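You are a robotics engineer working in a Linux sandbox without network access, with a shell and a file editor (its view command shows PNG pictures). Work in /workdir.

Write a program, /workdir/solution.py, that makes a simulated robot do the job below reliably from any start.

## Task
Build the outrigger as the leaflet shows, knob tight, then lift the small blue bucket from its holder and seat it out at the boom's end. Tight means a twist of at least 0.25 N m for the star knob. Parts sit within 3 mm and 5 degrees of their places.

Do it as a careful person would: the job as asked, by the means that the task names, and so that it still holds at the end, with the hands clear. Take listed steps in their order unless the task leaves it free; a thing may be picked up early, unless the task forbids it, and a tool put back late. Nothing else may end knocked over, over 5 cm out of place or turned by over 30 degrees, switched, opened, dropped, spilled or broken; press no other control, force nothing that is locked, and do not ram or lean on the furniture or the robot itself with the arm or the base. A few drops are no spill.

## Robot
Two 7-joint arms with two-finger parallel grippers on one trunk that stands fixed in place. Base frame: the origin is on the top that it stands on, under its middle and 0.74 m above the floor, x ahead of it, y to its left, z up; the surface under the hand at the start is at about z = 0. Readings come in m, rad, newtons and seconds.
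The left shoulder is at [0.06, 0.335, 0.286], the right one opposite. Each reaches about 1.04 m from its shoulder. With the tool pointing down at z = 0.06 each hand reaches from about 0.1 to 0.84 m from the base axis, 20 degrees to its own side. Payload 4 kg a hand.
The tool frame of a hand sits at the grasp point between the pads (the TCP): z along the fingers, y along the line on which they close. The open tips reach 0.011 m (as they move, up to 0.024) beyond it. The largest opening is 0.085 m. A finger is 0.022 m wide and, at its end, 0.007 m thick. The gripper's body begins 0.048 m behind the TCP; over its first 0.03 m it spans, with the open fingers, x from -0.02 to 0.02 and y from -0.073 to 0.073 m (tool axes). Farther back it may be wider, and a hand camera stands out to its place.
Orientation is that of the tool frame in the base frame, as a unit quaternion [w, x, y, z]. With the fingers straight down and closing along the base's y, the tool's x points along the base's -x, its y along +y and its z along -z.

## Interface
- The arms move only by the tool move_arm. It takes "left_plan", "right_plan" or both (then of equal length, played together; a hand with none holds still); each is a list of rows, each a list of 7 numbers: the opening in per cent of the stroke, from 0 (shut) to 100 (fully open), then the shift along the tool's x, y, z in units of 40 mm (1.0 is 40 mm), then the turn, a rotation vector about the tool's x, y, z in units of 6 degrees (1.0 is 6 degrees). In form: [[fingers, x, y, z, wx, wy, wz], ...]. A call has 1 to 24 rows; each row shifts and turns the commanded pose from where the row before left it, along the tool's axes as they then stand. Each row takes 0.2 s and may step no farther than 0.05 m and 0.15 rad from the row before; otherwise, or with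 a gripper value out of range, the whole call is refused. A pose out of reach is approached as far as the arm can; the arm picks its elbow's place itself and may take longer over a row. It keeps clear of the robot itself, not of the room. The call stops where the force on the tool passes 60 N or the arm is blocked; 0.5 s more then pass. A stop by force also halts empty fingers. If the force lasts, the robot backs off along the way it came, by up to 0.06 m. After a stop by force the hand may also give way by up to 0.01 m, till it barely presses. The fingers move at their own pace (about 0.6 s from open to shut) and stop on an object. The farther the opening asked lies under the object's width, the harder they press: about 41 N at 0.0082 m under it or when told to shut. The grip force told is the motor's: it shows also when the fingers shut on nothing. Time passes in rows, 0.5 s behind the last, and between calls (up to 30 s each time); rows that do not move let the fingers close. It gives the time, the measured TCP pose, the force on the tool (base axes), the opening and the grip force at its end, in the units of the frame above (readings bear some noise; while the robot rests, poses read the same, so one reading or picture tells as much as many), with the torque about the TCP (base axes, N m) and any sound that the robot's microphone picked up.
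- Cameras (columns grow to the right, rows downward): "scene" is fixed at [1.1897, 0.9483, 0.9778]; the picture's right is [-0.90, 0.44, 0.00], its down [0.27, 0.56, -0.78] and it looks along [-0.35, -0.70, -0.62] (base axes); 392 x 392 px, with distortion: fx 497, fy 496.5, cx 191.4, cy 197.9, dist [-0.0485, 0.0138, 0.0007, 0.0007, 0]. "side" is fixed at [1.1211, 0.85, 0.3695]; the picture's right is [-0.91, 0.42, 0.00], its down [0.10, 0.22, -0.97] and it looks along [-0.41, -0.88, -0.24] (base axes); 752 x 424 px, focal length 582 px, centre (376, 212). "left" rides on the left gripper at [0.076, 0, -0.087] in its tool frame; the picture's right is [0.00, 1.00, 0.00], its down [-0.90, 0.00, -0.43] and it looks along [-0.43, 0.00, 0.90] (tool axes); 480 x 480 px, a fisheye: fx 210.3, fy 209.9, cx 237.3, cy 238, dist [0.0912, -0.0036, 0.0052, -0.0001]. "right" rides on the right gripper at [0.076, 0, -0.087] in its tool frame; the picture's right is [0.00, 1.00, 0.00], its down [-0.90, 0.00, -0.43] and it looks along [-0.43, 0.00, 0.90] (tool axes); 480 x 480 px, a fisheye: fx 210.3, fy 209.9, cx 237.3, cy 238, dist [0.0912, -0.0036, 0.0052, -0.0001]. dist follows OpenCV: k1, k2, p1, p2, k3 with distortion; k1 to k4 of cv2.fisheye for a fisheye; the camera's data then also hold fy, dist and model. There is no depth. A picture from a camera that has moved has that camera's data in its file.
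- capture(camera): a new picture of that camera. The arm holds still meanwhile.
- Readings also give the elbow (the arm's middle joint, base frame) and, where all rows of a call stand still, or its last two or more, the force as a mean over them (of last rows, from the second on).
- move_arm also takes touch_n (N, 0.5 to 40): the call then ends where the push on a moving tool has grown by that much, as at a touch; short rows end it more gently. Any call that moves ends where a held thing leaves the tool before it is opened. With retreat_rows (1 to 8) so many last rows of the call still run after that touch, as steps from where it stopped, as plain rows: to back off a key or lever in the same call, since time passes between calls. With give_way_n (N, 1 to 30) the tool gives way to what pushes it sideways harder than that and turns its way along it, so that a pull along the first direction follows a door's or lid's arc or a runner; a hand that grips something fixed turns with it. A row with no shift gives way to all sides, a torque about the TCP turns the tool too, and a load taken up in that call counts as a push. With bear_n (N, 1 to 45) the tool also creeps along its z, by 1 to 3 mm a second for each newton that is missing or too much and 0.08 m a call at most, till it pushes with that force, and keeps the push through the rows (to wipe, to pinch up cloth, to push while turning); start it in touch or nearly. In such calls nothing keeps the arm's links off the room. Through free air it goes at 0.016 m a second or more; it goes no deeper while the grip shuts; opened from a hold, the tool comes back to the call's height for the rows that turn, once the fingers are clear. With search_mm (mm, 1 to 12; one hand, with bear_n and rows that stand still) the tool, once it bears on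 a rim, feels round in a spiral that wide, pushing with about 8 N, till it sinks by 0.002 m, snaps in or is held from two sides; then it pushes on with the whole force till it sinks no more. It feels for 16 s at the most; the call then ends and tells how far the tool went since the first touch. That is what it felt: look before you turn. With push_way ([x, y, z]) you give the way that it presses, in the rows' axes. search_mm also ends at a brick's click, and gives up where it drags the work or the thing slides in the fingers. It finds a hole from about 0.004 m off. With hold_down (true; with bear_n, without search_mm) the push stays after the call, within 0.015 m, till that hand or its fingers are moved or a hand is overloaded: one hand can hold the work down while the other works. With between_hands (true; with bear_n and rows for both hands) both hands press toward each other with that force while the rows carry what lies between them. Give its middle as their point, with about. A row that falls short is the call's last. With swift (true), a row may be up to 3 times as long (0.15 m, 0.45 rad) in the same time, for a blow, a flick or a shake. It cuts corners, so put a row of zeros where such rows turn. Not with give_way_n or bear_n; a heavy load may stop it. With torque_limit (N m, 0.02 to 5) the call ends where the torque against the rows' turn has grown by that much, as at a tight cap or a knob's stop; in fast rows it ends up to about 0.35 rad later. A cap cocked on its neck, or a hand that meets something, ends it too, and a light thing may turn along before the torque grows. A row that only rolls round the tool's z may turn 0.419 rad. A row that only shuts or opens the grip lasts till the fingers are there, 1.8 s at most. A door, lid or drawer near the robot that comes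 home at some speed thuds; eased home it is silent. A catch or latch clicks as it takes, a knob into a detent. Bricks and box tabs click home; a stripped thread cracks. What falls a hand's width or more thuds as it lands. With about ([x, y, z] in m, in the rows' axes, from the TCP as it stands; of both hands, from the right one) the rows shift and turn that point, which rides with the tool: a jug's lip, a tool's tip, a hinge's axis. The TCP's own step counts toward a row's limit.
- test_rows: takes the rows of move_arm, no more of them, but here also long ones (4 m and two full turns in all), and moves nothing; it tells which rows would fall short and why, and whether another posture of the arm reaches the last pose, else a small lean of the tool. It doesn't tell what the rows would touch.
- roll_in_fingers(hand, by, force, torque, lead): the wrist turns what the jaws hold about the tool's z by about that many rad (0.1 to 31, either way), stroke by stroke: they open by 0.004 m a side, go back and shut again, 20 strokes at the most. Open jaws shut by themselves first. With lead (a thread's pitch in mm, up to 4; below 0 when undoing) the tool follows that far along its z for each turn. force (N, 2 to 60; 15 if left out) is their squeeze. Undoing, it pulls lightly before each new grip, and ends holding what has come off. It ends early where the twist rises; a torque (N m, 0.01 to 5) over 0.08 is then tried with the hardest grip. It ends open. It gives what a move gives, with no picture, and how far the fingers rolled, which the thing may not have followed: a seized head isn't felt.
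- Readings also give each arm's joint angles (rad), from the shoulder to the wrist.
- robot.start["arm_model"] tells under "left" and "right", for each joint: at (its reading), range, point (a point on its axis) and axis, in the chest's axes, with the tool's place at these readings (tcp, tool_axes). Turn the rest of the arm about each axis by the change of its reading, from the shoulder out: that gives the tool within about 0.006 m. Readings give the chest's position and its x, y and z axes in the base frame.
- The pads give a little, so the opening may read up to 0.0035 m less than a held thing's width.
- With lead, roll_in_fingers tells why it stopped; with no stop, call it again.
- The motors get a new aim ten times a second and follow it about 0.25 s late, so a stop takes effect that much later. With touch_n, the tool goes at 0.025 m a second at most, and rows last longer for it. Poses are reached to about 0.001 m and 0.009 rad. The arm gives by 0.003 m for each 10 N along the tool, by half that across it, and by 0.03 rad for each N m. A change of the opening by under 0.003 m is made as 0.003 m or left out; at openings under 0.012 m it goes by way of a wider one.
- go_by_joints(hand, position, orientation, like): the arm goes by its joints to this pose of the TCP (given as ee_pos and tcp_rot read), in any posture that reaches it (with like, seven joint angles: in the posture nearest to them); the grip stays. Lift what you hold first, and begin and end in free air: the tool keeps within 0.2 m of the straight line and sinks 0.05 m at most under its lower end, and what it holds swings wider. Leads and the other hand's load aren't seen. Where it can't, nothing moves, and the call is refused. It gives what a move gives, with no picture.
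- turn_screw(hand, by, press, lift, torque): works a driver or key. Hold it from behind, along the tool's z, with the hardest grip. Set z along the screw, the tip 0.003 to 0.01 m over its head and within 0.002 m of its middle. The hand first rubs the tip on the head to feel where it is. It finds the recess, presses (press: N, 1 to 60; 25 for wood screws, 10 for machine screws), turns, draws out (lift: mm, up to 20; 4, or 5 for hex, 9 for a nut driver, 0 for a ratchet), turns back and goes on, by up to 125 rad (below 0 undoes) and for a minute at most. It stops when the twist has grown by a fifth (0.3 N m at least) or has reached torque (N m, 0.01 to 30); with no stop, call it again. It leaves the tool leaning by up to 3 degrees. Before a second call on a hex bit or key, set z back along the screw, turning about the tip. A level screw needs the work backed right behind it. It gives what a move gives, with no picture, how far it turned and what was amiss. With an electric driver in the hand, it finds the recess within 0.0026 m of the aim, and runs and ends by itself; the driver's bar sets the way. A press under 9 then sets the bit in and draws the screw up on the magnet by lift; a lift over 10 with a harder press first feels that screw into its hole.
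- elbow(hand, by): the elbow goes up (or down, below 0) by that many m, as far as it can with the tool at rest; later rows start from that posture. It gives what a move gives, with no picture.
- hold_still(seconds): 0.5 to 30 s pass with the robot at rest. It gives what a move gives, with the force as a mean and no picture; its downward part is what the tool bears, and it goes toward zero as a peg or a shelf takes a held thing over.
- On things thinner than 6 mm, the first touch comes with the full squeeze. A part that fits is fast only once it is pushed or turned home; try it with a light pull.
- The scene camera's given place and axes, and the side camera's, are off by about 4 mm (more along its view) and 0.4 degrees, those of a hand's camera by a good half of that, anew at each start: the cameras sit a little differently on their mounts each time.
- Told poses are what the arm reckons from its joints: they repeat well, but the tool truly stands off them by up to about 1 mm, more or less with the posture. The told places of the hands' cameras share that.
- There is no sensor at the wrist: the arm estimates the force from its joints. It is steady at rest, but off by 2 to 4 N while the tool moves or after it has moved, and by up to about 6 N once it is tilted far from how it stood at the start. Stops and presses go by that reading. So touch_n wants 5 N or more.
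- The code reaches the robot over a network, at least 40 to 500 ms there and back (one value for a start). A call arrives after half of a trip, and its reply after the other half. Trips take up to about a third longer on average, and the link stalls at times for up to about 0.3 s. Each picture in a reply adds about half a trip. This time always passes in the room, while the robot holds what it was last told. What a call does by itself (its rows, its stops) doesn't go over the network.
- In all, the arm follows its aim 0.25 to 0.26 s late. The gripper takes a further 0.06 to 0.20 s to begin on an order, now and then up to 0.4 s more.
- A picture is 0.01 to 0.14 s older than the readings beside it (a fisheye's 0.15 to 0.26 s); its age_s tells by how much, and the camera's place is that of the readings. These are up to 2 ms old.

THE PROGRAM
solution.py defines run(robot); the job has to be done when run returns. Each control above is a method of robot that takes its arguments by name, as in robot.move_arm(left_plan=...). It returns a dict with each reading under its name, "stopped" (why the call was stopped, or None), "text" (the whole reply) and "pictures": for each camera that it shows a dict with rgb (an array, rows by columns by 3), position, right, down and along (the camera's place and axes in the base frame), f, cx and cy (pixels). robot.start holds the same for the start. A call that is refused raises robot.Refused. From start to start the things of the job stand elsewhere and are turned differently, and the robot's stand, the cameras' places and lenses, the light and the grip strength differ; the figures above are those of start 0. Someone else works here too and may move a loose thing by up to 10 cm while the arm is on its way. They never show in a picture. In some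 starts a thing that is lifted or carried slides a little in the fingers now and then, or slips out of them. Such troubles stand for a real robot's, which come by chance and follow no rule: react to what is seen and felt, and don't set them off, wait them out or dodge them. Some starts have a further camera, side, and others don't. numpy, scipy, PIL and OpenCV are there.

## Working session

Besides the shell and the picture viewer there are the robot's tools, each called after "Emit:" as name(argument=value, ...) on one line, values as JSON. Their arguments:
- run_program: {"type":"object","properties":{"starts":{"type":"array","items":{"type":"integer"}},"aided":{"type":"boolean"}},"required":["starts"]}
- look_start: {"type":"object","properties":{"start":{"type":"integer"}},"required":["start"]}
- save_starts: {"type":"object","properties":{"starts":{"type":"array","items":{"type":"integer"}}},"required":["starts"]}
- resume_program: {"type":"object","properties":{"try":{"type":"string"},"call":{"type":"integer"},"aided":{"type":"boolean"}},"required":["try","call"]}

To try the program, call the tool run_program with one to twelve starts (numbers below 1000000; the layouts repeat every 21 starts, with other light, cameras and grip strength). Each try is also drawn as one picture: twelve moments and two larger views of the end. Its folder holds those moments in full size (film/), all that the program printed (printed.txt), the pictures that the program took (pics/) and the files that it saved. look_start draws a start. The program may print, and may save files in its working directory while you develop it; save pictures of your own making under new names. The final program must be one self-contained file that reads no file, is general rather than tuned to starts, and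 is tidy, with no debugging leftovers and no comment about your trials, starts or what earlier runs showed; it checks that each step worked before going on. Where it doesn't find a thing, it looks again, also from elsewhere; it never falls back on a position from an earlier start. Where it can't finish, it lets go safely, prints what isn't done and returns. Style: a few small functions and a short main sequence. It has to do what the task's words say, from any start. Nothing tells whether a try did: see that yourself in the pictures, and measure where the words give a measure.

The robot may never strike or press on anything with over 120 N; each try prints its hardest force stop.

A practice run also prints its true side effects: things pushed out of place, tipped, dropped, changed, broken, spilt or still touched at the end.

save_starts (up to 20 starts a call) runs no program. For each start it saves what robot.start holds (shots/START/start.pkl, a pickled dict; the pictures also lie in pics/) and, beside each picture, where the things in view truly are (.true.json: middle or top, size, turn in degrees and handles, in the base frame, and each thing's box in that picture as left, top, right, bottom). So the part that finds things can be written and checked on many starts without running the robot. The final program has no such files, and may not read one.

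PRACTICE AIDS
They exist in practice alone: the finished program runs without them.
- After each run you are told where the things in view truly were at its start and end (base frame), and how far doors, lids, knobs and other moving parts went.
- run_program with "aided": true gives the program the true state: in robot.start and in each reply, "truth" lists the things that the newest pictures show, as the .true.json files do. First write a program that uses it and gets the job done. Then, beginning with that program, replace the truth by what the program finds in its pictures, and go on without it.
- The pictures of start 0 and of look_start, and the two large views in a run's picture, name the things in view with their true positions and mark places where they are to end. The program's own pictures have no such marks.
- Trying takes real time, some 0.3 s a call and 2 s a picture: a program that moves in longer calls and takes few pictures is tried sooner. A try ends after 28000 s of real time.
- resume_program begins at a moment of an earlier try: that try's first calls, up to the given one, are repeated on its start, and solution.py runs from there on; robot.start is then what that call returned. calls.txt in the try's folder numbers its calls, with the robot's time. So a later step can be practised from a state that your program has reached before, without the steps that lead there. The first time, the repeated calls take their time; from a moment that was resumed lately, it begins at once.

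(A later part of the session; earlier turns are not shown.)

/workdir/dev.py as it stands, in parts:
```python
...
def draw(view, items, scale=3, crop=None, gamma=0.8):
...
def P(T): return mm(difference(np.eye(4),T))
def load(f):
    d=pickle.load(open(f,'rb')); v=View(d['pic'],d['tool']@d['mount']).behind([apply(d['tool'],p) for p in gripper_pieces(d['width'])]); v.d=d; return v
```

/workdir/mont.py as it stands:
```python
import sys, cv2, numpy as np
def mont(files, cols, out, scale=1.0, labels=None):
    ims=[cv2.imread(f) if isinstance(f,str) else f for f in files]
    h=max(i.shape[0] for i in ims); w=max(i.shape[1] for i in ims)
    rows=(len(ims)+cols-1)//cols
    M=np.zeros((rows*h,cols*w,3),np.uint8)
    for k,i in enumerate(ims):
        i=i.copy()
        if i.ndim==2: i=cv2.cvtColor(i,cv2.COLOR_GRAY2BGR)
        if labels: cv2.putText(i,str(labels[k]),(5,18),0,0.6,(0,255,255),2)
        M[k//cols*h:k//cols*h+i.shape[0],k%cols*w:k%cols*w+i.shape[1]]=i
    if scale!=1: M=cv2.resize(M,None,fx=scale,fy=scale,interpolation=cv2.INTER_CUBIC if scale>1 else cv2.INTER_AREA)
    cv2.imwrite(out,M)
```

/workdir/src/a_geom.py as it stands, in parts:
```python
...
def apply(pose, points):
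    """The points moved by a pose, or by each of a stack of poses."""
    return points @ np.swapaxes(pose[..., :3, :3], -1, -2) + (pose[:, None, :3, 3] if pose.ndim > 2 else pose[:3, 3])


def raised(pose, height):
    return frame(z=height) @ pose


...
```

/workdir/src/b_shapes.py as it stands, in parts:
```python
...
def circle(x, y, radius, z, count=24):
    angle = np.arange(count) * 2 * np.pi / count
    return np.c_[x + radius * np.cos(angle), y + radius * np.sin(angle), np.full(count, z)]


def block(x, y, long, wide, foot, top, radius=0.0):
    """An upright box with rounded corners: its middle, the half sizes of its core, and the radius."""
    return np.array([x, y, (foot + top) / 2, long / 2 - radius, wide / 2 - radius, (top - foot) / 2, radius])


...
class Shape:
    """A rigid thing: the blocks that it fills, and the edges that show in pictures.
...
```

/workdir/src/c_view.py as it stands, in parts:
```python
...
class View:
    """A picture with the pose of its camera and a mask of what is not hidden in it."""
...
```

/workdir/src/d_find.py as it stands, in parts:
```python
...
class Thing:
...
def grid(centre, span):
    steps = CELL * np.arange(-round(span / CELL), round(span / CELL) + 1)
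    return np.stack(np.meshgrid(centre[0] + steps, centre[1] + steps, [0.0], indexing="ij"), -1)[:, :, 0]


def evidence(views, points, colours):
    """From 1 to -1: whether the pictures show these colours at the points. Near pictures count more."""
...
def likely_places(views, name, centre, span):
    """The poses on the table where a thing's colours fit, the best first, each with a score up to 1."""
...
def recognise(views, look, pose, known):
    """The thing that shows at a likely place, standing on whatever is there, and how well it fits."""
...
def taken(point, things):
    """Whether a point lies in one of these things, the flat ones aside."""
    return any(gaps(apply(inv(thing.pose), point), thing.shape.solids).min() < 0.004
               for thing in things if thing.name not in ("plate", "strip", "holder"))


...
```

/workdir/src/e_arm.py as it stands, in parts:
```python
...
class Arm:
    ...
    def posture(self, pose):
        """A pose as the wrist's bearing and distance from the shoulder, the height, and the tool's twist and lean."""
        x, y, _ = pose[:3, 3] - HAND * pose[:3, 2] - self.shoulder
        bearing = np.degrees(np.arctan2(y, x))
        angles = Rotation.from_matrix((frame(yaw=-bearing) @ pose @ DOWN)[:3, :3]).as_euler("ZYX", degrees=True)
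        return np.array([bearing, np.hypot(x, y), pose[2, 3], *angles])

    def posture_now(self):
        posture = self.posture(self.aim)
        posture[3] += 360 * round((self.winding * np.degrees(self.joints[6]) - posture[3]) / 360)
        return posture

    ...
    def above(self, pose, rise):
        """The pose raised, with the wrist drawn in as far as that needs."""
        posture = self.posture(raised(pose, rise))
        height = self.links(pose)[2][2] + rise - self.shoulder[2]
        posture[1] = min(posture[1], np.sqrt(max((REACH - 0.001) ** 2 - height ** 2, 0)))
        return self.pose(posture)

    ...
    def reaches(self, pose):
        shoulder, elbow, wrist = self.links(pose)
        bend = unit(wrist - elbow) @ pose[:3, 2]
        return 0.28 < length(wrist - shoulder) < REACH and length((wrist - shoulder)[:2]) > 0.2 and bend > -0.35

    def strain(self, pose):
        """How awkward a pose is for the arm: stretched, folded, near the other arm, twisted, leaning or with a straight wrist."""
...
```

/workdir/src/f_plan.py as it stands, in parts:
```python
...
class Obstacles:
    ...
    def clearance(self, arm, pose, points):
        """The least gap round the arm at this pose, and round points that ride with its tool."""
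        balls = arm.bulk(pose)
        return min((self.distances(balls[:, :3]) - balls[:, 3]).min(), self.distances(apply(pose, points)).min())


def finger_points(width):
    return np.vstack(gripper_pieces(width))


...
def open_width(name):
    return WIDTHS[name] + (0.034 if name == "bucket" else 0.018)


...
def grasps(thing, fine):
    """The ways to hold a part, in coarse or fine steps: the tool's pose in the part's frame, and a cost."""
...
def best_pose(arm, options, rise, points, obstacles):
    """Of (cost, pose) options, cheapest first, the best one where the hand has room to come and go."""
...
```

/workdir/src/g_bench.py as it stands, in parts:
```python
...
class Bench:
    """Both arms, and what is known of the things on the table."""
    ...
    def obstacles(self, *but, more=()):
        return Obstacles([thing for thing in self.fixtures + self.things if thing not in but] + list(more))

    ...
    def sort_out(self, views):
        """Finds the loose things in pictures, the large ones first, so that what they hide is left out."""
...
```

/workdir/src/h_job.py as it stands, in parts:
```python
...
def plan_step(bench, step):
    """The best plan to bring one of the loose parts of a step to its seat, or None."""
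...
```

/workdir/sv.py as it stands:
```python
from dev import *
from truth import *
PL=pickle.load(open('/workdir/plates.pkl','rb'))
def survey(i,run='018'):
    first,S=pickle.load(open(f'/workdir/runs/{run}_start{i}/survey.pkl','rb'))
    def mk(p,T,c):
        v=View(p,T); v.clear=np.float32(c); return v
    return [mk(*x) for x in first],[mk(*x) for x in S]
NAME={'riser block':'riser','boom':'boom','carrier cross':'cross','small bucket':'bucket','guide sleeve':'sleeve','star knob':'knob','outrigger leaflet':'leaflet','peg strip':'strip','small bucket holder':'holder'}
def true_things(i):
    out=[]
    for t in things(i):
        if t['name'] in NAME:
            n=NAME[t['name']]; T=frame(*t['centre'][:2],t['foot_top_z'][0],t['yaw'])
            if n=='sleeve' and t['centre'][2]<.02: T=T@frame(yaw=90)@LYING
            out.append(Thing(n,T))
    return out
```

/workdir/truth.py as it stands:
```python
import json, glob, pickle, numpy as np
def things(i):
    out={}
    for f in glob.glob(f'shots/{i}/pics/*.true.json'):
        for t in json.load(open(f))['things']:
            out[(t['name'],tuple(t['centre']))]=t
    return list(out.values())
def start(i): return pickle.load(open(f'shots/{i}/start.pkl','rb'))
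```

```bash
cd /workdir && cat solution.py && ls src && grep -vE "^  #|^hold|^refit" runs/028_start10/log.txt | cut -c1-330
```

```text
import sys; sys.path.insert(0,'/workdir')
import wrap
def run(robot): wrap.go(robot)
a_geom.py
b_shapes.py
c_view.py
d_find.py
e_arm.py
f_plan.py
g_bench.py
h_job.py
find_plate [ 281.13 -205.12   -0.1     0.     -0.     -0.17] [1.2s]
survey 5 views; plate [ 280.61 -205.14   -0.17    0.     -0.      0.2 ]; plate* [0, 0, 0, 0]; leaflet [-303, -364, 0, 5]; bucket [-274, 43, 14, -8]; holder [-274, 43, 0, -8]; strip [379, -176, 0, 0]; cross [438, 19, 0, -2]; knob [-110, -187, 0, -8]; boom [108, -196, 0, -2]; riser [-38, -83, 0, 0]; sleeve [99, -78, 0, 0]; sleeve 
plan_step riser left cost 1.2 pick [-71.42   0.65   0.03  71.22  -0.    -0.  ] place [-65.34   0.59   0.04  65.54  -0.     0.  ] [0.4s]
fit_part === riser DONE [-0.4  0.2 12.   0.  -0.  -0.1] [27.5s]
plan_step boom right cost 1.2 pick [-10.06   0.42   0.03   7.74  15.    -0.  ] place [ 18.37   0.4    0.07 -18.17  15.     0.  ] [0.3s]
fit_part === boom DONE [65.7  0.  44.   0.   0.   0.4] [25.9s]
plan_step knob left cost 1.1 pick [-72.83   0.69   0.03 -75.44 -20.    -0.  ] place [-71.11   0.45   0.09  -3.69 -20.     0.  ] [0.2s]
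fit_part TROUBLE the knob is not where it was
survey 5 views; plate [ 280.61 -205.14   -0.17    0.     -0.      0.2 ]; plate* [0, 0, 0, 0]; boom* [66, 0, 44, 0]; riser* [0, 0, 12, 0]; leaflet [10, 271, 0, -2]; bucket [-274, 42, 14, -8]; holder [-274, 42, 0, -8]; strip [378, -175, 0, 0]; cross [437, 19, 0, -2]; knob [-85, -231, 0, -10]; sleeve [99, -78, 0, 0]; sleeve [255, 5
plan_step knob left cost 1.3 pick [-70.96   0.66   0.03 -48.42 -30.     0.  ] place [-57.87   0.46   0.09 -56.93 -30.     0.  ] [0.2s]
fit_part === knob DONE [-44.9   0.6  63.3   0.    0.   -8.2] [100.9s]
tighten === DONE [155.1s]
set_aside TROUBLE the sleeve did not go onto its seat
fit_part TROUBLE the sleeve did not go onto its seat
survey 5 views; plate [ 280.61 -205.14   -0.17    0.     -0.      0.2 ]; plate* [0, 0, 0, 0]; boom* [66, 0, 44, 0]; riser* [0, 0, 12, 0]; knob* [-45, 1, 56, -8]; leaflet [10, 272, 0, -2]; bucket [-274, 43, 14, -8]; holder [-274, 43, 0, -8]; strip [378, -176, 0, 0]; cross [437, 19, 0, -2]; sleeve [99, -78, 0, 0]; sleeve [337, -56
plan_step cross right cost 0.1 pick [ 13.48   0.63   0.03 -15.65  -0.     0.  ] place [10.93  0.43  0.08 79.63 -0.   -0.  ] [0.0s]
fit_part === cross DONE [204.   -0.2  56.   -0.    0.   90.1] [22.6s]
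plan_step sleeve right cost 0.0 pick [ 7.17  0.56  0.06  1.96  0.   -0.  ] place [25.19  0.47  0.13 -4.93 -0.   -0.  ] [0.7s]
fit_part === sleeve DONE [203.4  73.9  70.   -0.    0.    9.4] [21.7s]
plan_step sleeve right cost 0.0 pick [ 6.88  0.47  0.06 -7.31 -0.   -0.  ] place [19.64  0.37  0.13  0.62 -0.   -0.  ] [0.6s]
fit_part === sleeve DONE [129.1  -1.1  70.   -0.    0.   20.6] [22.6s]
plan_step sleeve right cost 0.3 pick [ 21.1    0.51   0.06 -30.94   0.    -0.  ] place [ 6.86  0.43  0.13  3.39 -0.   -0.  ] [0.6s]
fit_part === sleeve DONE [204.  -75.   70.    0.    0.   20.4] [25.1s]
plan_step sleeve left cost 0.7 pick [-62.69   0.64   0.06   3.09 -10.     0.  ] place [-46.74   0.67   0.13  -3.   -10.     0.  ] [0.2s]
fit_part === sleeve DONE [278.1  -0.3  70.   -0.    0.   10.7] [24.2s]
plan_step bucket right cost 2.9 pick [121.86   0.28   0.15 110.4    0.     8.5 ] place [  30.18    0.37    0.2  -149.98    0.      8.5 ] [0.3s]
fit_part TROUBLE there is no clear way for the right arm
survey 5 views; plate [ 280.61 -205.14   -0.17    0.     -0.      0.2 ]; plate* [0, 0, 0, 0]; boom* [66, 0, 44, 0]; riser* [0, 0, 12, 0]; knob* [-45, 1, 56, -8]; cross* [204, 0, 56, 90]; sleeve* [278, 0, 70, 11]; sleeve* [203, 74, 70, 9]; sleeve* [129, -1, 70, 21]; sleeve* [204, -75, 70, 20]; leaflet [10, 272, 0, -2]; bucket [-2
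plan_step bucket right cost 2.8 pick [121.82   0.28   0.15 110.41   0.     8.5 ] place [  30.18    0.37    0.2  -149.98    0.      8.5 ] [0.3s]
fit_part TROUBLE there is no clear way for the right arm
survey 5 views; plate [ 280.61 -205.14   -0.17    0.     -0.      0.2 ]; plate* [0, 0, 0, 0]; boom* [66, 0, 44, 0]; riser* [0, 0, 12, 0]; knob* [-45, 1, 56, -8]; cross* [204, 0, 56, 90]; sleeve* [278, 0, 70, 11]; sleeve* [203, 74, 70, 9]; sleeve* [129, -1, 70, 21]; sleeve* [204, -75, 70, 20]; leaflet [10, 272, 0, -2]; bucket [-2
plan_step bucket right cost 2.8 pick [121.76   0.28   0.15 110.22   0.     8.5 ] place [  30.18    0.37    0.2  -149.98    0.      8.5 ] [0.3s]
fit_part TROUBLE there is no clear way for the right arm
survey 5 views; plate [ 280.61 -205.14   -0.17    0.     -0.      0.2 ]; plate* [0, 0, 0, 0]; boom* [66, 0, 44, 0]; riser* [0, 0, 12, 0]; knob* [-45, 1, 56, -8]; cross* [204, 0, 56, 90]; sleeve* [278, 0, 70, 11]; sleeve* [203, 74, 70, 9]; sleeve* [129, -1, 70, 21]; sleeve* [204, -75, 70, 20]; leaflet [10, 271, 0, -2]; bucket [-2
plan_step bucket right cost 2.9 pick [121.98   0.28   0.15 110.76  -0.     8.5 ] place [  30.18    0.37    0.2  -149.98    0.      8.5 ] [0.2s]
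fit_part TROUBLE there is no clear way for the right arm
survey 5 views; plate [ 280.61 -205.14   -0.17    0.     -0.      0.2 ]; plate* [0, 0, 0, 0]; boom* [66, 0, 44, 0]; riser* [0, 0, 12, 0]; knob* [-45, 1, 56, -8]; cross* [204, 0, 56, 90]; sleeve* [278, 0, 70, 11]; sleeve* [203, 74, 70, 9]; sleeve* [129, -1, 70, 21]; sleeve* [204, -75, 70, 20]; leaflet [10, 272, 0, -2]; bucket [-2
plan_step bucket right cost 2.9 pick [121.87   0.28   0.15 110.38  -0.     8.5 ] place [  30.18    0.37    0.2  -149.98    0.      8.5 ] [0.2s]
fit_part TROUBLE there is no clear way for the right arm
survey 5 views; plate [ 280.61 -205.14   -0.17    0.     -0.      0.2 ]; plate* [0, 0, 0, 0]; boom* [66, 0, 44, 0]; riser* [0, 0, 12, 0]; knob* [-45, 1, 56, -8]; cross* [204, 0, 56, 90]; sleeve* [278, 0, 70, 11]; sleeve* [203, 74, 70, 9]; sleeve* [129, -1, 70, 21]; sleeve* [204, -75, 70, 20]; leaflet [10, 272, 0, -2]; bucket [-2
plan_step bucket right cost 2.8 pick [121.81   0.28   0.15 110.37   0.     8.5 ] place [  30.18    0.37    0.2  -149.98    0.      8.5 ] [0.2s]
fit_part TROUBLE there is no clear way for the right arm
END calls 301 t 1091 wall 919
```

```bash
cd /workdir && for s in 12 13; do echo == $s; grep -vE "^  #|^hold|^refit" runs/028_start$s/log.txt | cut -c1-330; done
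```

```text
== 12
find_plate [512.43 -81.05  -0.03   0.    -0.   134.76] [1.3s]
survey 5 views; plate [512.33 -80.72  -0.13   0.     0.   135.04]; plate* [0, 0, 0, 0]; leaflet [90, 272, 0, 2]; bucket [-282, 42, 14, -7]; holder [-282, 42, 0, -7]; strip [379, -174, 0, 0]; cross [297, 7, 0, -86]; knob [-209, -124, 0, -96]; boom [0, -132, 0, 175]; riser [-1, 99, 0, -11]; sleeve [378, -108, 0, -135]; sleeve [243
plan_step riser left cost 0.0 pick [-51.49   0.62   0.03  -4.4   -0.     0.  ] place [-42.24   0.61   0.04  -2.72   0.    -0.  ] [0.5s]
fit_part === riser DONE [-1.3  1.  12.   0.   0.  -0.1] [34.0s]
set_aside cross True [32.4s]
plan_step boom right cost 0.5 pick [31.85  0.64  0.02 97.98  0.   -0.  ] place [ 36.9    0.5    0.07 -81.86   0.    -0.  ] [0.7s]
fit_part === boom DONE [70.6 -0.5 44.  -0.  -0.  -0.3] [59.8s]
plan_step knob right cost 0.3 pick [ 15.51   0.66   0.03  -1.4  -10.    -0.  ] place [ 24.09   0.47   0.09   0.96 -10.     0.  ] [0.2s]
fit_part === knob DONE [-45.6   0.7  63.3   0.    0.  -83.2] [23.4s]
tighten === DONE [128.0s]
plan_step cross right cost 0.0 pick [74.36  0.51  0.03 45.63  0.   -0.  ] place [52.84  0.46  0.08 -8.09  0.    0.  ] [0.0s]
fit_part === cross DONE [205.1  -0.3  56.    0.   -0.  -90.4] [28.3s]
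plan_step sleeve right cost 0.0 pick [78.12  0.43  0.06  1.54 -0.    0.  ] place [51.11  0.57  0.13  3.52  0.    0.  ] [0.6s]
fit_part === sleeve DONE [ 205.1  -75.    70.     0.     0.  -159.7] [21.8s]
plan_step sleeve right cost 0.0 pick [66.23  0.65  0.06  3.59  0.   -0.  ] place [60.28  0.51  0.13  4.35  0.    0.  ] [0.5s]
fit_part === sleeve DONE [ 278.9   -0.7   70.     0.     0.  -140.2] [19.1s]
plan_step sleeve left cost 0.0 pick [-18.85   0.41   0.06 -21.99  -0.     0.  ] place [-51.29   0.41   0.13  -4.08   0.    -0.  ] [0.3s]
fit_part === sleeve DONE [ 205.    73.2   70.     0.    -0.  -149.8] [28.1s]
plan_step none [0.1s]
set_aside sleeve False [0.9s]
fit_part TROUBLE there is no way to bring the sleeve to its seat
survey 5 views; plate [512.33 -80.72  -0.13   0.     0.   135.04]; plate* [0, 0, 0, 0]; cross* [205, 0, 56, -90]; knob* [-46, 1, 56, -83]; boom* [71, 0, 44, 0]; riser* [-1, 1, 12, 0]; sleeve* [279, -1, 70, -140]; sleeve* [205, 73, 70, -150]; sleeve* [205, -75, 70, -160]; leaflet [92, 272, 0, 2]; bucket [-282, 42, 14, -10]; holde
plan_step sleeve right cost 1.1 pick [ 71.51   0.69   0.06  18.63 -20.     0.  ] place [ 43.22   0.39   0.13   1.41 -20.     0.  ] [0.1s]
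fit_part === sleeve DONE [ 131.6   -0.5   70.     0.     0.  -179.8] [31.2s]
plan_step bucket right cost 0.2 pick [ -5.45   0.53   0.15 -49.14  -0.     8.5 ] place [ 54.31   0.38   0.2  -99.26   0.     8.5 ] [0.1s]
fit_part === bucket DONE [205.5  -0.1  70.    0.   -0.    0.4] [25.0s]
END calls 220 t 688 wall 481
== 13
find_plate [ 605.17 -220.47   -0.03   -0.     -0.     89.72] [1.1s]
survey 5 views; plate [ 605.8  -220.15   -0.13    0.     -0.     89.98]; plate* [0, 0, 0, 0]; leaflet [8, 222, 0, 13]; bucket [-268, -111, 14, 136]; holder [-268, -111, 0, 136]; strip [381, -172, 0, 0]; cross [524, -6, 0, -17]; knob [-65, -128, 0, -85]; boom [53, -220, 0, -4]; riser [146, -28, 0, 50]; sleeve [347, 96, 0, -89]; s
plan_step riser right cost 0.8 pick [ 26.09   0.62   0.03 113.78   0.    -0.  ] place [13.88  0.56  0.04 76.1  -0.   -0.  ] [0.5s]
fit_part === riser DONE [-1.   0.3 12.  -0.   0.  -0.2] [32.5s]
plan_step boom right cost 6.5 pick [  6.01   0.71   0.03 -97.14  14.81   9.31] place [ 10.14   0.5    0.07 -97.76  14.81   9.31] [0.2s]
fit_part === boom DONE [69.4  1.2 44.  -0.   0.   0.4] [44.9s]
plan_step knob right cost 0.0 pick [3.81 0.68 0.03 1.55 0.   0.  ] place [ 6.78  0.55  0.09 -1.79 -0.    0.  ] [0.2s]
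fit_part === knob DONE [-45.7   0.7  63.3   0.   -0.  -84.5] [26.5s]
tighten === DONE [143.1s]
set_aside sleeve True [23.5s]
plan_step cross left cost 0.0 pick [ -1.49   0.51   0.03 -15.44  -0.     0.  ] place [-34.76   0.61   0.08  35.17  -0.    -0.  ] [0.0s]
fit_part === cross DONE [204.8   3.1  56.    0.    0.    0.8] [45.0s]
plan_step sleeve left cost 0.0 pick [-24.32   0.49   0.06   4.88  -0.     0.  ] place [-26.59   0.61   0.13  -2.63  -0.    -0.  ] [0.5s]
fit_part === sleeve DONE [278.7   4.7  70.   -0.    0.  -99.5] [21.3s]
plan_step sleeve left cost 0.0 pick [-21.28   0.58   0.06 -18.87   0.     0.  ] place [-36.47   0.58   0.13  -2.75  -0.    -0.  ] [0.4s]
fit_part === sleeve DONE [203.1  77.6  70.   -0.    0.  -38.5] [21.4s]
plan_step sleeve right cost 0.3 pick [ 15.16   0.65   0.06  -5.15 -10.     0.  ] place [ 24.18   0.54   0.13  -3.4  -10.    -0.  ] [0.2s]
fit_part === sleeve DONE [129.9   0.3  70.   -0.    0.  -78.9] [24.2s]
plan_step sleeve right cost 0.5 pick [ 23.7    0.69   0.06  -4.5  -10.    -0.  ] place [ 26.77   0.64   0.13   4.01 -10.    -0.  ] [0.1s]
fit_part === sleeve DONE [205.5 -71.7  70.   -0.    0.  -78.6] [20.6s]
plan_step bucket right cost 3.9 pick [-1.12  0.68  0.15 24.83 14.83 -8.8 ] place [  17.25    0.66    0.2  -129.54   14.83   -8.8 ] [0.3s]
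fit_part === bucket DONE [205.1   1.9  70.    0.   -0.   -0.2] [34.5s]
END calls 178 t 617 wall 445
```

View /workdir/runs/028_start10/film.png

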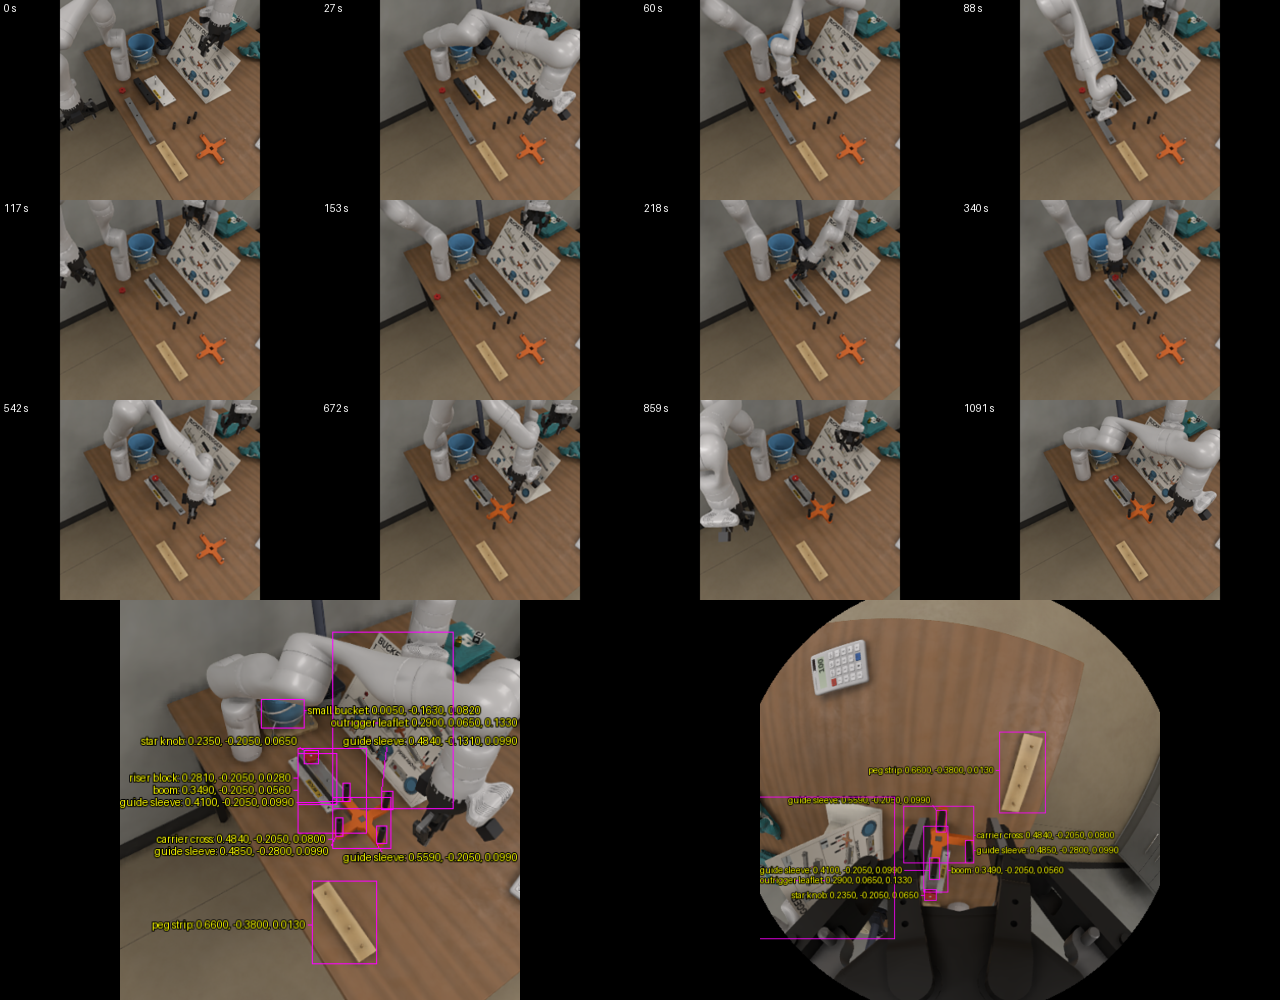

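```bash
cd /workdir && grep "^survey" runs/028_start12/log.txt | head -1 | cut -c250-; grep -E "^refit.*(boom|plate)" runs/028_start1[03]/log.txt | cut -c10-190; grep -B12 -m1 "set_aside TROUBLE" runs/028_start10/log.txt | cut -c1-200
cat > t37.py <<'EOF'
from sv import *
import dev
class R: pass
def saved(d,n=1):
    i=int(d.split('start')[1]); pl,th,S=pickle.load(open(f'{d}/survey{n:02d}.pkl','rb')); V=[]
    for p,T,c in S: v=View(p,T); v.clear=np.float32(c); V.append(v)
    r=R(); r.start=start(i%21); b=Bench(r); b.things=[]
    for name,pose,seated in th:
        t=Thing(name,pose); t.seated=seated; b.things.append(t)
    b.plate=b.things[0]; b.fixtures.append(Thing("limit", pl, Shape([block(-0.6, 0, 0.3, 3, 0, 1.2)])))
    return b,V
if __name__=='__main__':
    b,V=saved(sys.argv[1]); name=sys.argv[2]
    c=apply(b.plate.pose, np.array([0.12, 0, 0]))
    for pose,score in itertools.islice(likely_places(V,name,c,.62),20):
        t,share=recognise(V,name,pose,b.things); print(P(inv(b.plate.pose)@pose)[[0,1,5]].round(),'->',P(inv(b.plate.pose)@t.pose)[[0,1,5]].round(),f'{score:.2f} {share:.2f} {score*share:.2f}',taken(pose[:3,3],b.things+b.fixtures))
    tr=[t for t in true_things(int(sys.argv[1].split('start')[1])%21) if t.name==name]
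    cv2.imwrite('v/a.png',np.hstack([cv2.resize(draw(v,[(name,t.pose) for t in tr],1),(320,320),interpolation=cv2.INTER_AREA) for v in V]))
EOF
python3 t37.py runs/028_start10 leaflet
```

```text
, -132, 0, 175]; riser [-1, 99, 0, -11]; sleeve [378, -108, 0, -135]; sleeve [243, -151, 0, -136]; sleeve [379, 135, 0, -135]; sleeve [-354, -259, 8, -69]L [45.4s]
start10/log.txt:refit[5] plate share 1.00 moved [ 0.  -0.2 -0.   0.   0.  -0.1] at [ 0.  -0.2 -0.   0.   0.  -0.1]
start10/log.txt:refit[7] boom share 1.00 moved [-0.4 -1.2  0.   0.  -0.  -0.4] at [ 107.7 -196.8    0.2   -0.     0.    -2.9] ERR [-0.1 -0.5 -0.5]
start10/log.txt:refit[10] plate share 1.00 moved [-0.5 -0.1  0.   0.   0.  -0.2] at [-0.5 -0.1  0.   0.   0.  -0.2]
start10/log.txt:refit[11] boom share 0.61 moved [-3.8  0.4  0.  -0.   0.   0.6] at [65.7  0.  44.   0.   0.   0.4] ERR [-3.7  0.1 -1.7]
start10/log.txt:refit[17] plate share 0.93 moved [-0.1 -0.5 -0.   0.   0.  -0.1] at [-0.1 -0.5 -0.   0.   0.  -0.1]
start10/log.txt:refit[19] plate share 0.94 moved [ 0.4  0.  -0.   0.  -0.  -0.2] at [ 0.4  0.  -0.   0.  -0.  -0.2]
start10/log.txt:refit[29] boom share 0.73 moved [ 3.  -0.3 -0.   0.  -0.  -0.6] at [68.7 -0.2 44.   0.   0.  -0.2] ERR [ 0.4 -0.1  0.3]
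start13/log.txt:refit[4] plate share 0.98 moved [-0.5  0.8  0.  -0.   0.  -0.1] at [-0.5  0.8  0.  -0.   0.  -0.1]
start13/log.txt:refit[6] boom share 0.99 moved [ 0.4 -1.   0.  -0.   0.  -0.1] at [  53.2 -220.5    0.1    0.     0.    -3.6] ERR [-0.  -0.3 -0.5]
start13/log.txt:refit[9] plate share 1.00 moved [-0.9  0.5 -0.  -0.   0.  -0.1] at [-0.9  0.5 -0.  -0.   0.  -0.1]
start13/log.txt:refit[10] boom share 0.87 moved [ 0.3  0.8 -0.  -0.   0.   0.6] at [69.4  1.2 44.  -0.   0.   0.4] ERR [ 0.3 -0.7 -0.6]
start13/log.txt:refit[14] plate share 0.78 moved [ 0.7 -0.3  0.   0.  -0.   0.2] at [ 0.7 -0.3  0.   0.  -0.   0.2]
start13/log.txt:refit[23] boom share 0.67 moved [ 0.3  0.7  0.  -0.   0.   0.2] at [69.7  1.9 44.  -0.   0.   0.6] ERR [0.5 0.  0.4]
  #114 t547 move_arm {'right_plan': 7, 'touch_n': 10} p[ 539.7 -190.8   62.4] F[1.  0.1 1.4] w33.7  
  #115 t548 move_arm {'right_plan': 4} p[ 539.7 -190.8   62.5] F[0.9 0.2 1.5] w15.8  
  #116 t550 move_arm {'right_plan': 7} p[ 539.9 -191.5   81.9] F[-0.7 -0.3  0.2] w15.8  
hold[22] sleeve moved [-0.3 -0.3 -0.2 -0.3  0.2  0. ] w 15.8 ERR [-0.2 -0.5  0.3]
  #118 t556 move_arm {'right_plan': 23} p[ 611.7 -259.3   97.6] F[-0.6 -0.3 -0.1] w15.5  
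hold[23] sleeve moved [-2.3 -2.9 -9.1  4.2 -3.5 -0. ] w 15.5 ERR [-6.8  0.6 -9.3]
  #120 t558 move_arm {'right_plan': 8, 'touch_n': 12} p[ 622.7 -259.7   87.3] F[-0.7 -0.2  0.1] w15.5  
  #121 t560 move_arm {'right_plan': 7, 'touch_n': 8} p[ 622.6 -259.6   69.8] F[-0.7 -0.5  0.9] w15.5  
  #122 t562 move_arm {'right_plan': 4} p[ 622.7 -259.5   69.8] F[-0.6 -0.5  1.1] w33.7  
  #123 t564 move_arm {'right_plan': 7} p[ 622.7 -259.6   95.1] F[-0.6  0.   1.8] w33.7  
  #124 t566 move_arm {'right_plan': 8} p[ 622.9 -259.1  125.3] F[ 0.3 -1.   0.3] w33.7  
refit[24] sleeve share 1.00 moved [ 4.4  4.3 -0.   0.   0.   0. ] at [337.3 -55.6   0.2  -0.    0.  -50.2] ERR [ 0.1  0.4 -0. ]
set_aside TROUBLE the sleeve did not go onto its seat
[-283. -361.    8.] -> [-302. -366.    5.] 0.43 0.67 0.29 False
[-335. -369.    8.] -> [-329. -368.    5.] 0.42 0.73 0.31 False
[-383. -373.    8.] -> [-386. -366. -179.] 0.40 0.40 0.16 False
[ 51. 272.   0.] -> [  8. 272.  -2.] 0.37 0.54 0.20 False
[  3. 272.   0.] -> [  8. 272.  -2.] 0.36 0.53 0.19 False
[-61. 275.   0.] -> [-56. 274.  -1.] 0.34 0.43 0.15 False
[-287. -257.   88.] -> [-271. -252.  -94.] 0.34 0.10 0.04 False
[ 99. 272.   0.] -> [ 84. 270.  -1.] 0.34 0.37 0.13 False
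[-235. -353.    8.] -> [-273. -363.    5.] 0.33 0.59 0.20 False
[-384. -165.    4.] -> [-399. -160.  173.] 0.32 0.19 0.06 False
[-431. -382.    8.] -> [-437. -366. -179.] 0.31 0.35 0.11 False
[-331. -273.   72.] -> [-329. -275.   74.] 0.31 0.17 0.05 False
[-336. -161.    4.] -> [-362. -163.  173.] 0.30 0.18 0.05 False
[-181.  355.  120.] -> [-172.  327.  -65.] 0.28 0.18 0.05 False
[-109.  275.    0.] -> [-134.  275.   -1.] 0.28 0.49 0.13 False
[-243. -241.  100.] -> [-264. -255.  -94.] 0.26 0.14 0.04 False
[-141.  379.   96.] -> [-139.  388.  -82.] 0.26 0.27 0.07 False
[171. 344.  72.] -> [164. 348.  75.] 0.25 0.20 0.05 False
[-288. -157.    0.] -> [-288. -172.  175.] 0.25 0.15 0.04 False
[-161.  311.  120.] -> [-157.  304.  -64.] 0.25 0.14 0.04 False
```

View /workdir/v/a.png

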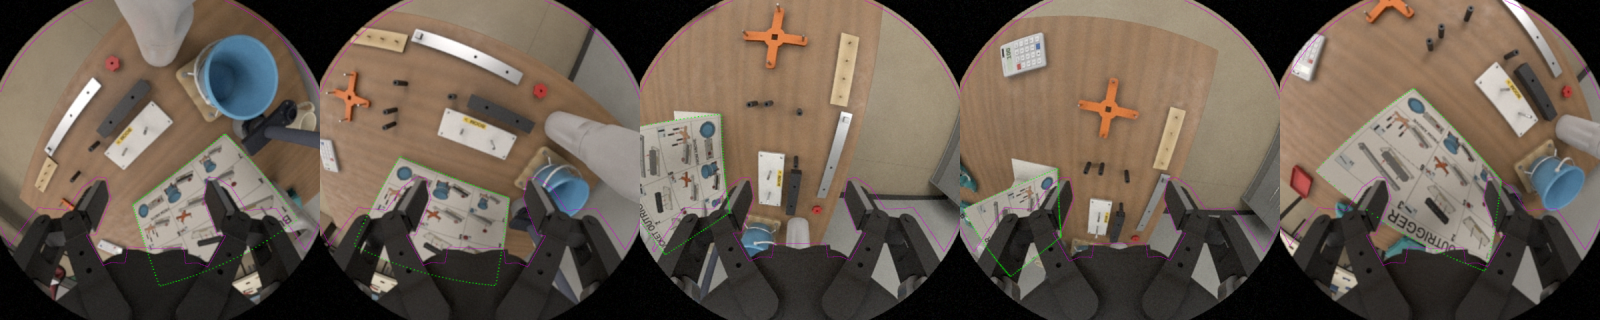

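```bash
cd /workdir && grep -m3 "^refit" runs/028_start12/log.txt | cut -c1-150; python3 - <<'EOF'
import cv2,numpy as np,glob
a=cv2.imread('runs/028_start10/fit23_hold_sleeve.jpg')[300:780,240:720]
b=cv2.resize(cv2.imread('runs/028_start10/fit11_boom.jpg'),(480,480),interpolation=cv2.INTER_AREA)
f=sorted(glob.glob('runs/028_start12/fit0*sleeve.jpg'))
ims=[a,b]+[cv2.resize(cv2.imread(x),(480,480),interpolation=cv2.INTER_AREA) for x in f[:1]]
cv2.imwrite('v/a.png',np.hstack(ims)); print(f)
EOF
cat > t38.py <<'EOF'
from t37 import *
ims=[]
for d in sorted(glob.glob('runs/028_start*')):
    b,V=saved(d); pl=b.plate.pose; cells=apply(pl,grid((0.12,0),.62))
    e=evidence(V,cells,'table'); im=np.dstack([((e+1)*127).astype(np.uint8)]*3)
    for t in true_things(int(d.split('start')[1])):
        p=(apply(inv(pl),t.pose[:3,3])[:2]-(0.12,0)+.62)/CELL; cv2.circle(im,(int(p[1]),int(p[0])),2,(0,0,255),-1)
    ims.append(im)
cv2.imwrite('v/b.png',np.vstack([np.hstack(ims[:3]),np.hstack(ims[3:])]))
EOF
python3 t38.py
```

```text
refit[1] riser share 0.83 moved [-0.4 -0.2 -0.   0.   0.   0. ] at [ -1.3  98.8   0.1  -0.    0.  -10.9] ERR [ 0.  -0.6 -0.1]
refit[4] plate share 0.00 moved [-0.  0.  0.  0. -0. -0.] at [-0.  0.  0.  0. -0. -0.]
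refit[5] riser share 0.86 moved [-1.3  1.  -0.   0.   0.  -0.1] at [-1.3  1.  12.   0.   0.  -0.1] ERR [ 0.1  0.5 -0.2]
[]
```

View /workdir/v/a.png

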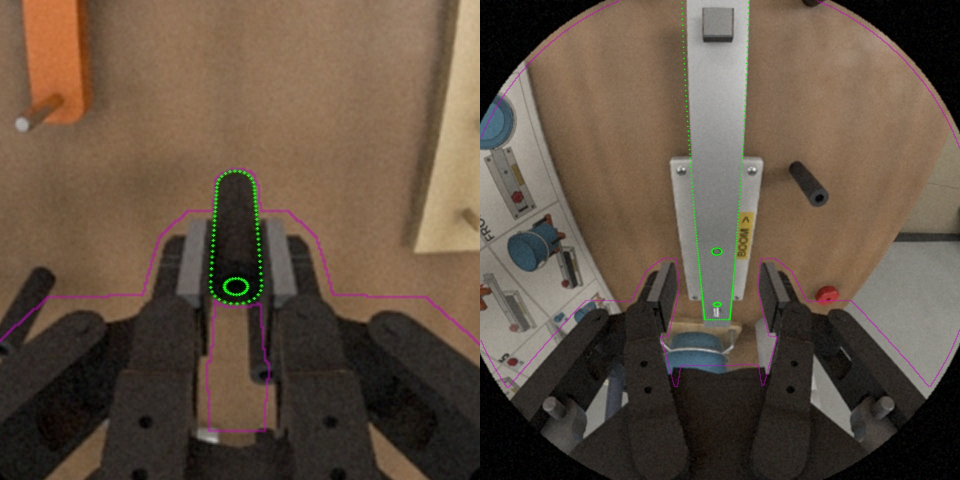

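View /workdir/v/b.png

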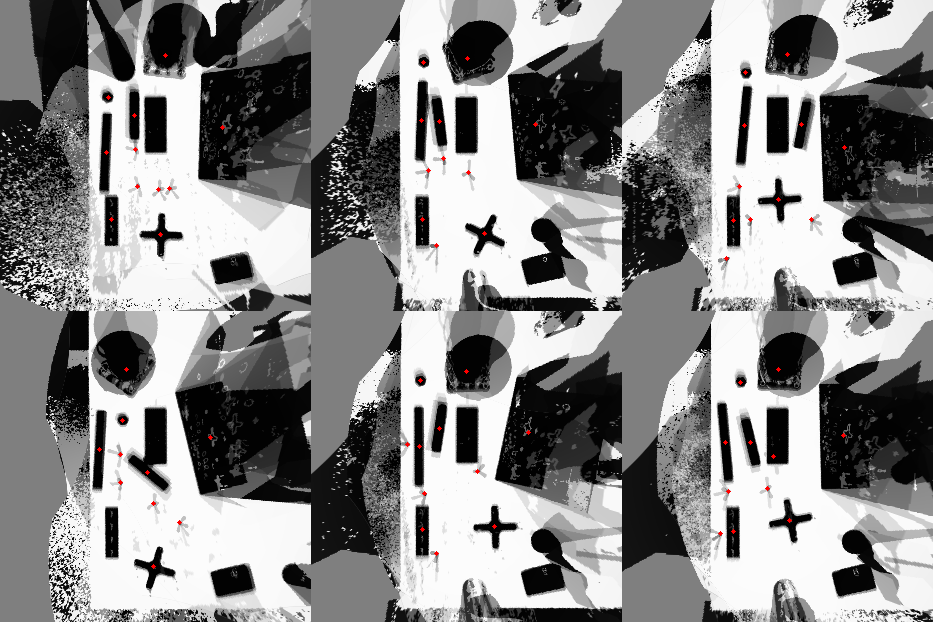

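```bash
cd /workdir && grep -B6 -m1 "no clear way" runs/028_start10/log.txt | cut -c1-200; cat > t39.py <<'EOF'
from t37 import *
b,V=saved('runs/028_start10',4); b.look_at=lambda p:[]; b.sort_out(V); print([(t.name,t.seated) for t in b.things])
plan=plan_step(b,STEPS[-1]); arm=plan.arm; print(arm.side,arm.posture(plan.pick),plan.cost)
arm.opening=100*open_width('bucket')/STROKE
tgt=arm.above(plan.pick,.05); ob=b.obstacles(); pts=finger_points(STROKE)
print(arm.posture(tgt),arm.posture_now())
for z in (.2,.26,.32,.36,.41,.46):
    row=[]
    for r in (.28,.33,.41,.48,.55):
        p=[arm.pose((be,r,z,110,0,8.5)) for be in range(60,123,4)]
        row.append(f'{min(ob.clearance(arm,q,pts) for q in p)*1000:4.0f}{" " if all(arm.reaches(q) for q in p) else "x"}')
    print(z,row, 'up ok',arm.reaches(arm.above(tgt,z-tgt[2,3])))
for t in b.things+b.fixtures: print(t.name,round(Obstacles([t]).clearance(arm,tgt,pts),3),end='; ')
for a in b.arms:
  print()
  res=[]
  for g,c in grasps(plan.thing,False):
    p=plan.thing.pose@g; s=max(a.strain(p),a.strain(raised(p,.06)))
    if s<np.inf:
        c2,pp=best_pose(a,[(s+c,p)],.06,finger_points(open_width('bucket')),b.obstacles(plan.thing))
        if pp is not None: res.append((round(c2,1),a.posture(p).round(2).tolist()))
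  print(a.side,*sorted(res)[:10],sep='\n  ')
EOF
python3 t39.py
```

```text
  #218 t758 move_arm {'left_plan': 4} p[ 557.2 -202.4  132.8] F[1.5 1.2 0.1] w33.7  
  #219 t760 move_arm {'left_plan': 7} p[ 557.3 -202.1  157.7] F[ 0.1 -0.2 -0.5] w33.7  
  #220 t762 move_arm {'left_plan': 8} p[ 557.4 -202.   187.7] F[-0.5  0.4 -0.1] w33.7  
refit[50] sleeve share 1.00 moved [-0.7 -0.4  0.   0.   0.   0.3] at [278.1  -0.3  70.   -0.    0.   10.7] ERR [-0.3  0.6 -0.2]
fit_part === sleeve DONE [278.1  -0.3  70.   -0.    0.   10.7] [24.2s]
plan_step bucket right cost 2.9 pick [121.86   0.28   0.15 110.4    0.     8.5 ] place [  30.18    0.37    0.2  -149.98    0.      8.5 ] [0.3s]
fit_part TROUBLE there is no clear way for the right arm
[('plate', True), ('boom', True), ('riser', True), ('knob', True), ('cross', True), ('sleeve', True), ('sleeve', True), ('sleeve', True), ('sleeve', True), ('leaflet', False), ('bucket', False), ('holder', False), ('strip', False)]
right [121.82   0.28   0.15 110.41   0.     8.5 ] 2.697146135759717
[121.82   0.28   0.2  110.41   0.     8.5 ] [ -41.21    0.48    0.28 -138.79    0.      0.  ]
0.2 [' -35 ', ' -65 ', ' -65 ', ' -65 ', ' -65 '] up ok True
0.26 [' -35 ', ' -65 ', ' -65 ', ' -65 ', ' -65 '] up ok True
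0.32 [' -35 ', ' -65 ', ' -65 ', ' -65 ', ' -65 '] up ok True
0.36 [' -35 ', ' -65 ', ' -65 ', ' -65 ', ' -65 '] up ok True
0.41 [' -35 ', ' -65 ', ' -65 ', ' -65 ', ' -65x'] up ok True
0.46 [' -35 ', ' -65 ', ' -65x', ' -65x', ' -65x'] up ok True
plate 0.254; boom 0.245; riser 0.247; knob 0.26; cross 0.422; sleeve 0.549; sleeve 0.478; sleeve 0.409; sleeve 0.48; leaflet 0.2; bucket 0.041; holder 0.121; strip 0.619; trunk 0.036; limit 0.015; 
left
  (np.float64(0.6), [-79.82, 0.43, 0.15, 49.78, 14.83, -8.79])
  (np.float64(0.7), [-82.54, 0.45, 0.15, 14.77, 0.0, -8.5])
  (np.float64(0.9), [-79.08, 0.48, 0.15, 29.04, 14.83, -8.79])
  (np.float64(1.5), [-80.78, 0.46, 0.15, -148.48, -9.89, 8.63])
  (np.float64(1.7), [-77.2, 0.45, 0.15, -133.64, -19.77, 9.04])
  (np.float64(1.9), [-72.88, 0.49, 0.15, -139.76, -29.64, 9.79])
  (np.float64(2.5), [-69.66, 0.52, 0.15, -145.18, -39.47, 11.04])
  (np.float64(2.8), [-80.37, 0.53, 0.15, 10.33, 14.83, -8.8])

right
  (np.float64(1.7), [121.82, 0.28, 0.15, 110.41, 0.0, 8.5])
  (np.float64(2.8), [81.74, 0.25, 0.15, -129.51, 0.0, -8.5])
  (np.float64(3.0), [84.96, 0.29, 0.15, 29.54, 14.83, 8.8])
  (np.float64(3.1), [71.91, 0.25, 0.15, -101.94, 14.83, -8.79])
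  (np.float64(3.1), [82.09, 0.27, 0.15, -148.36, -9.89, -8.63])
  (np.float64(3.8), [65.64, 0.24, 0.15, 83.51, -19.77, 9.04])
```

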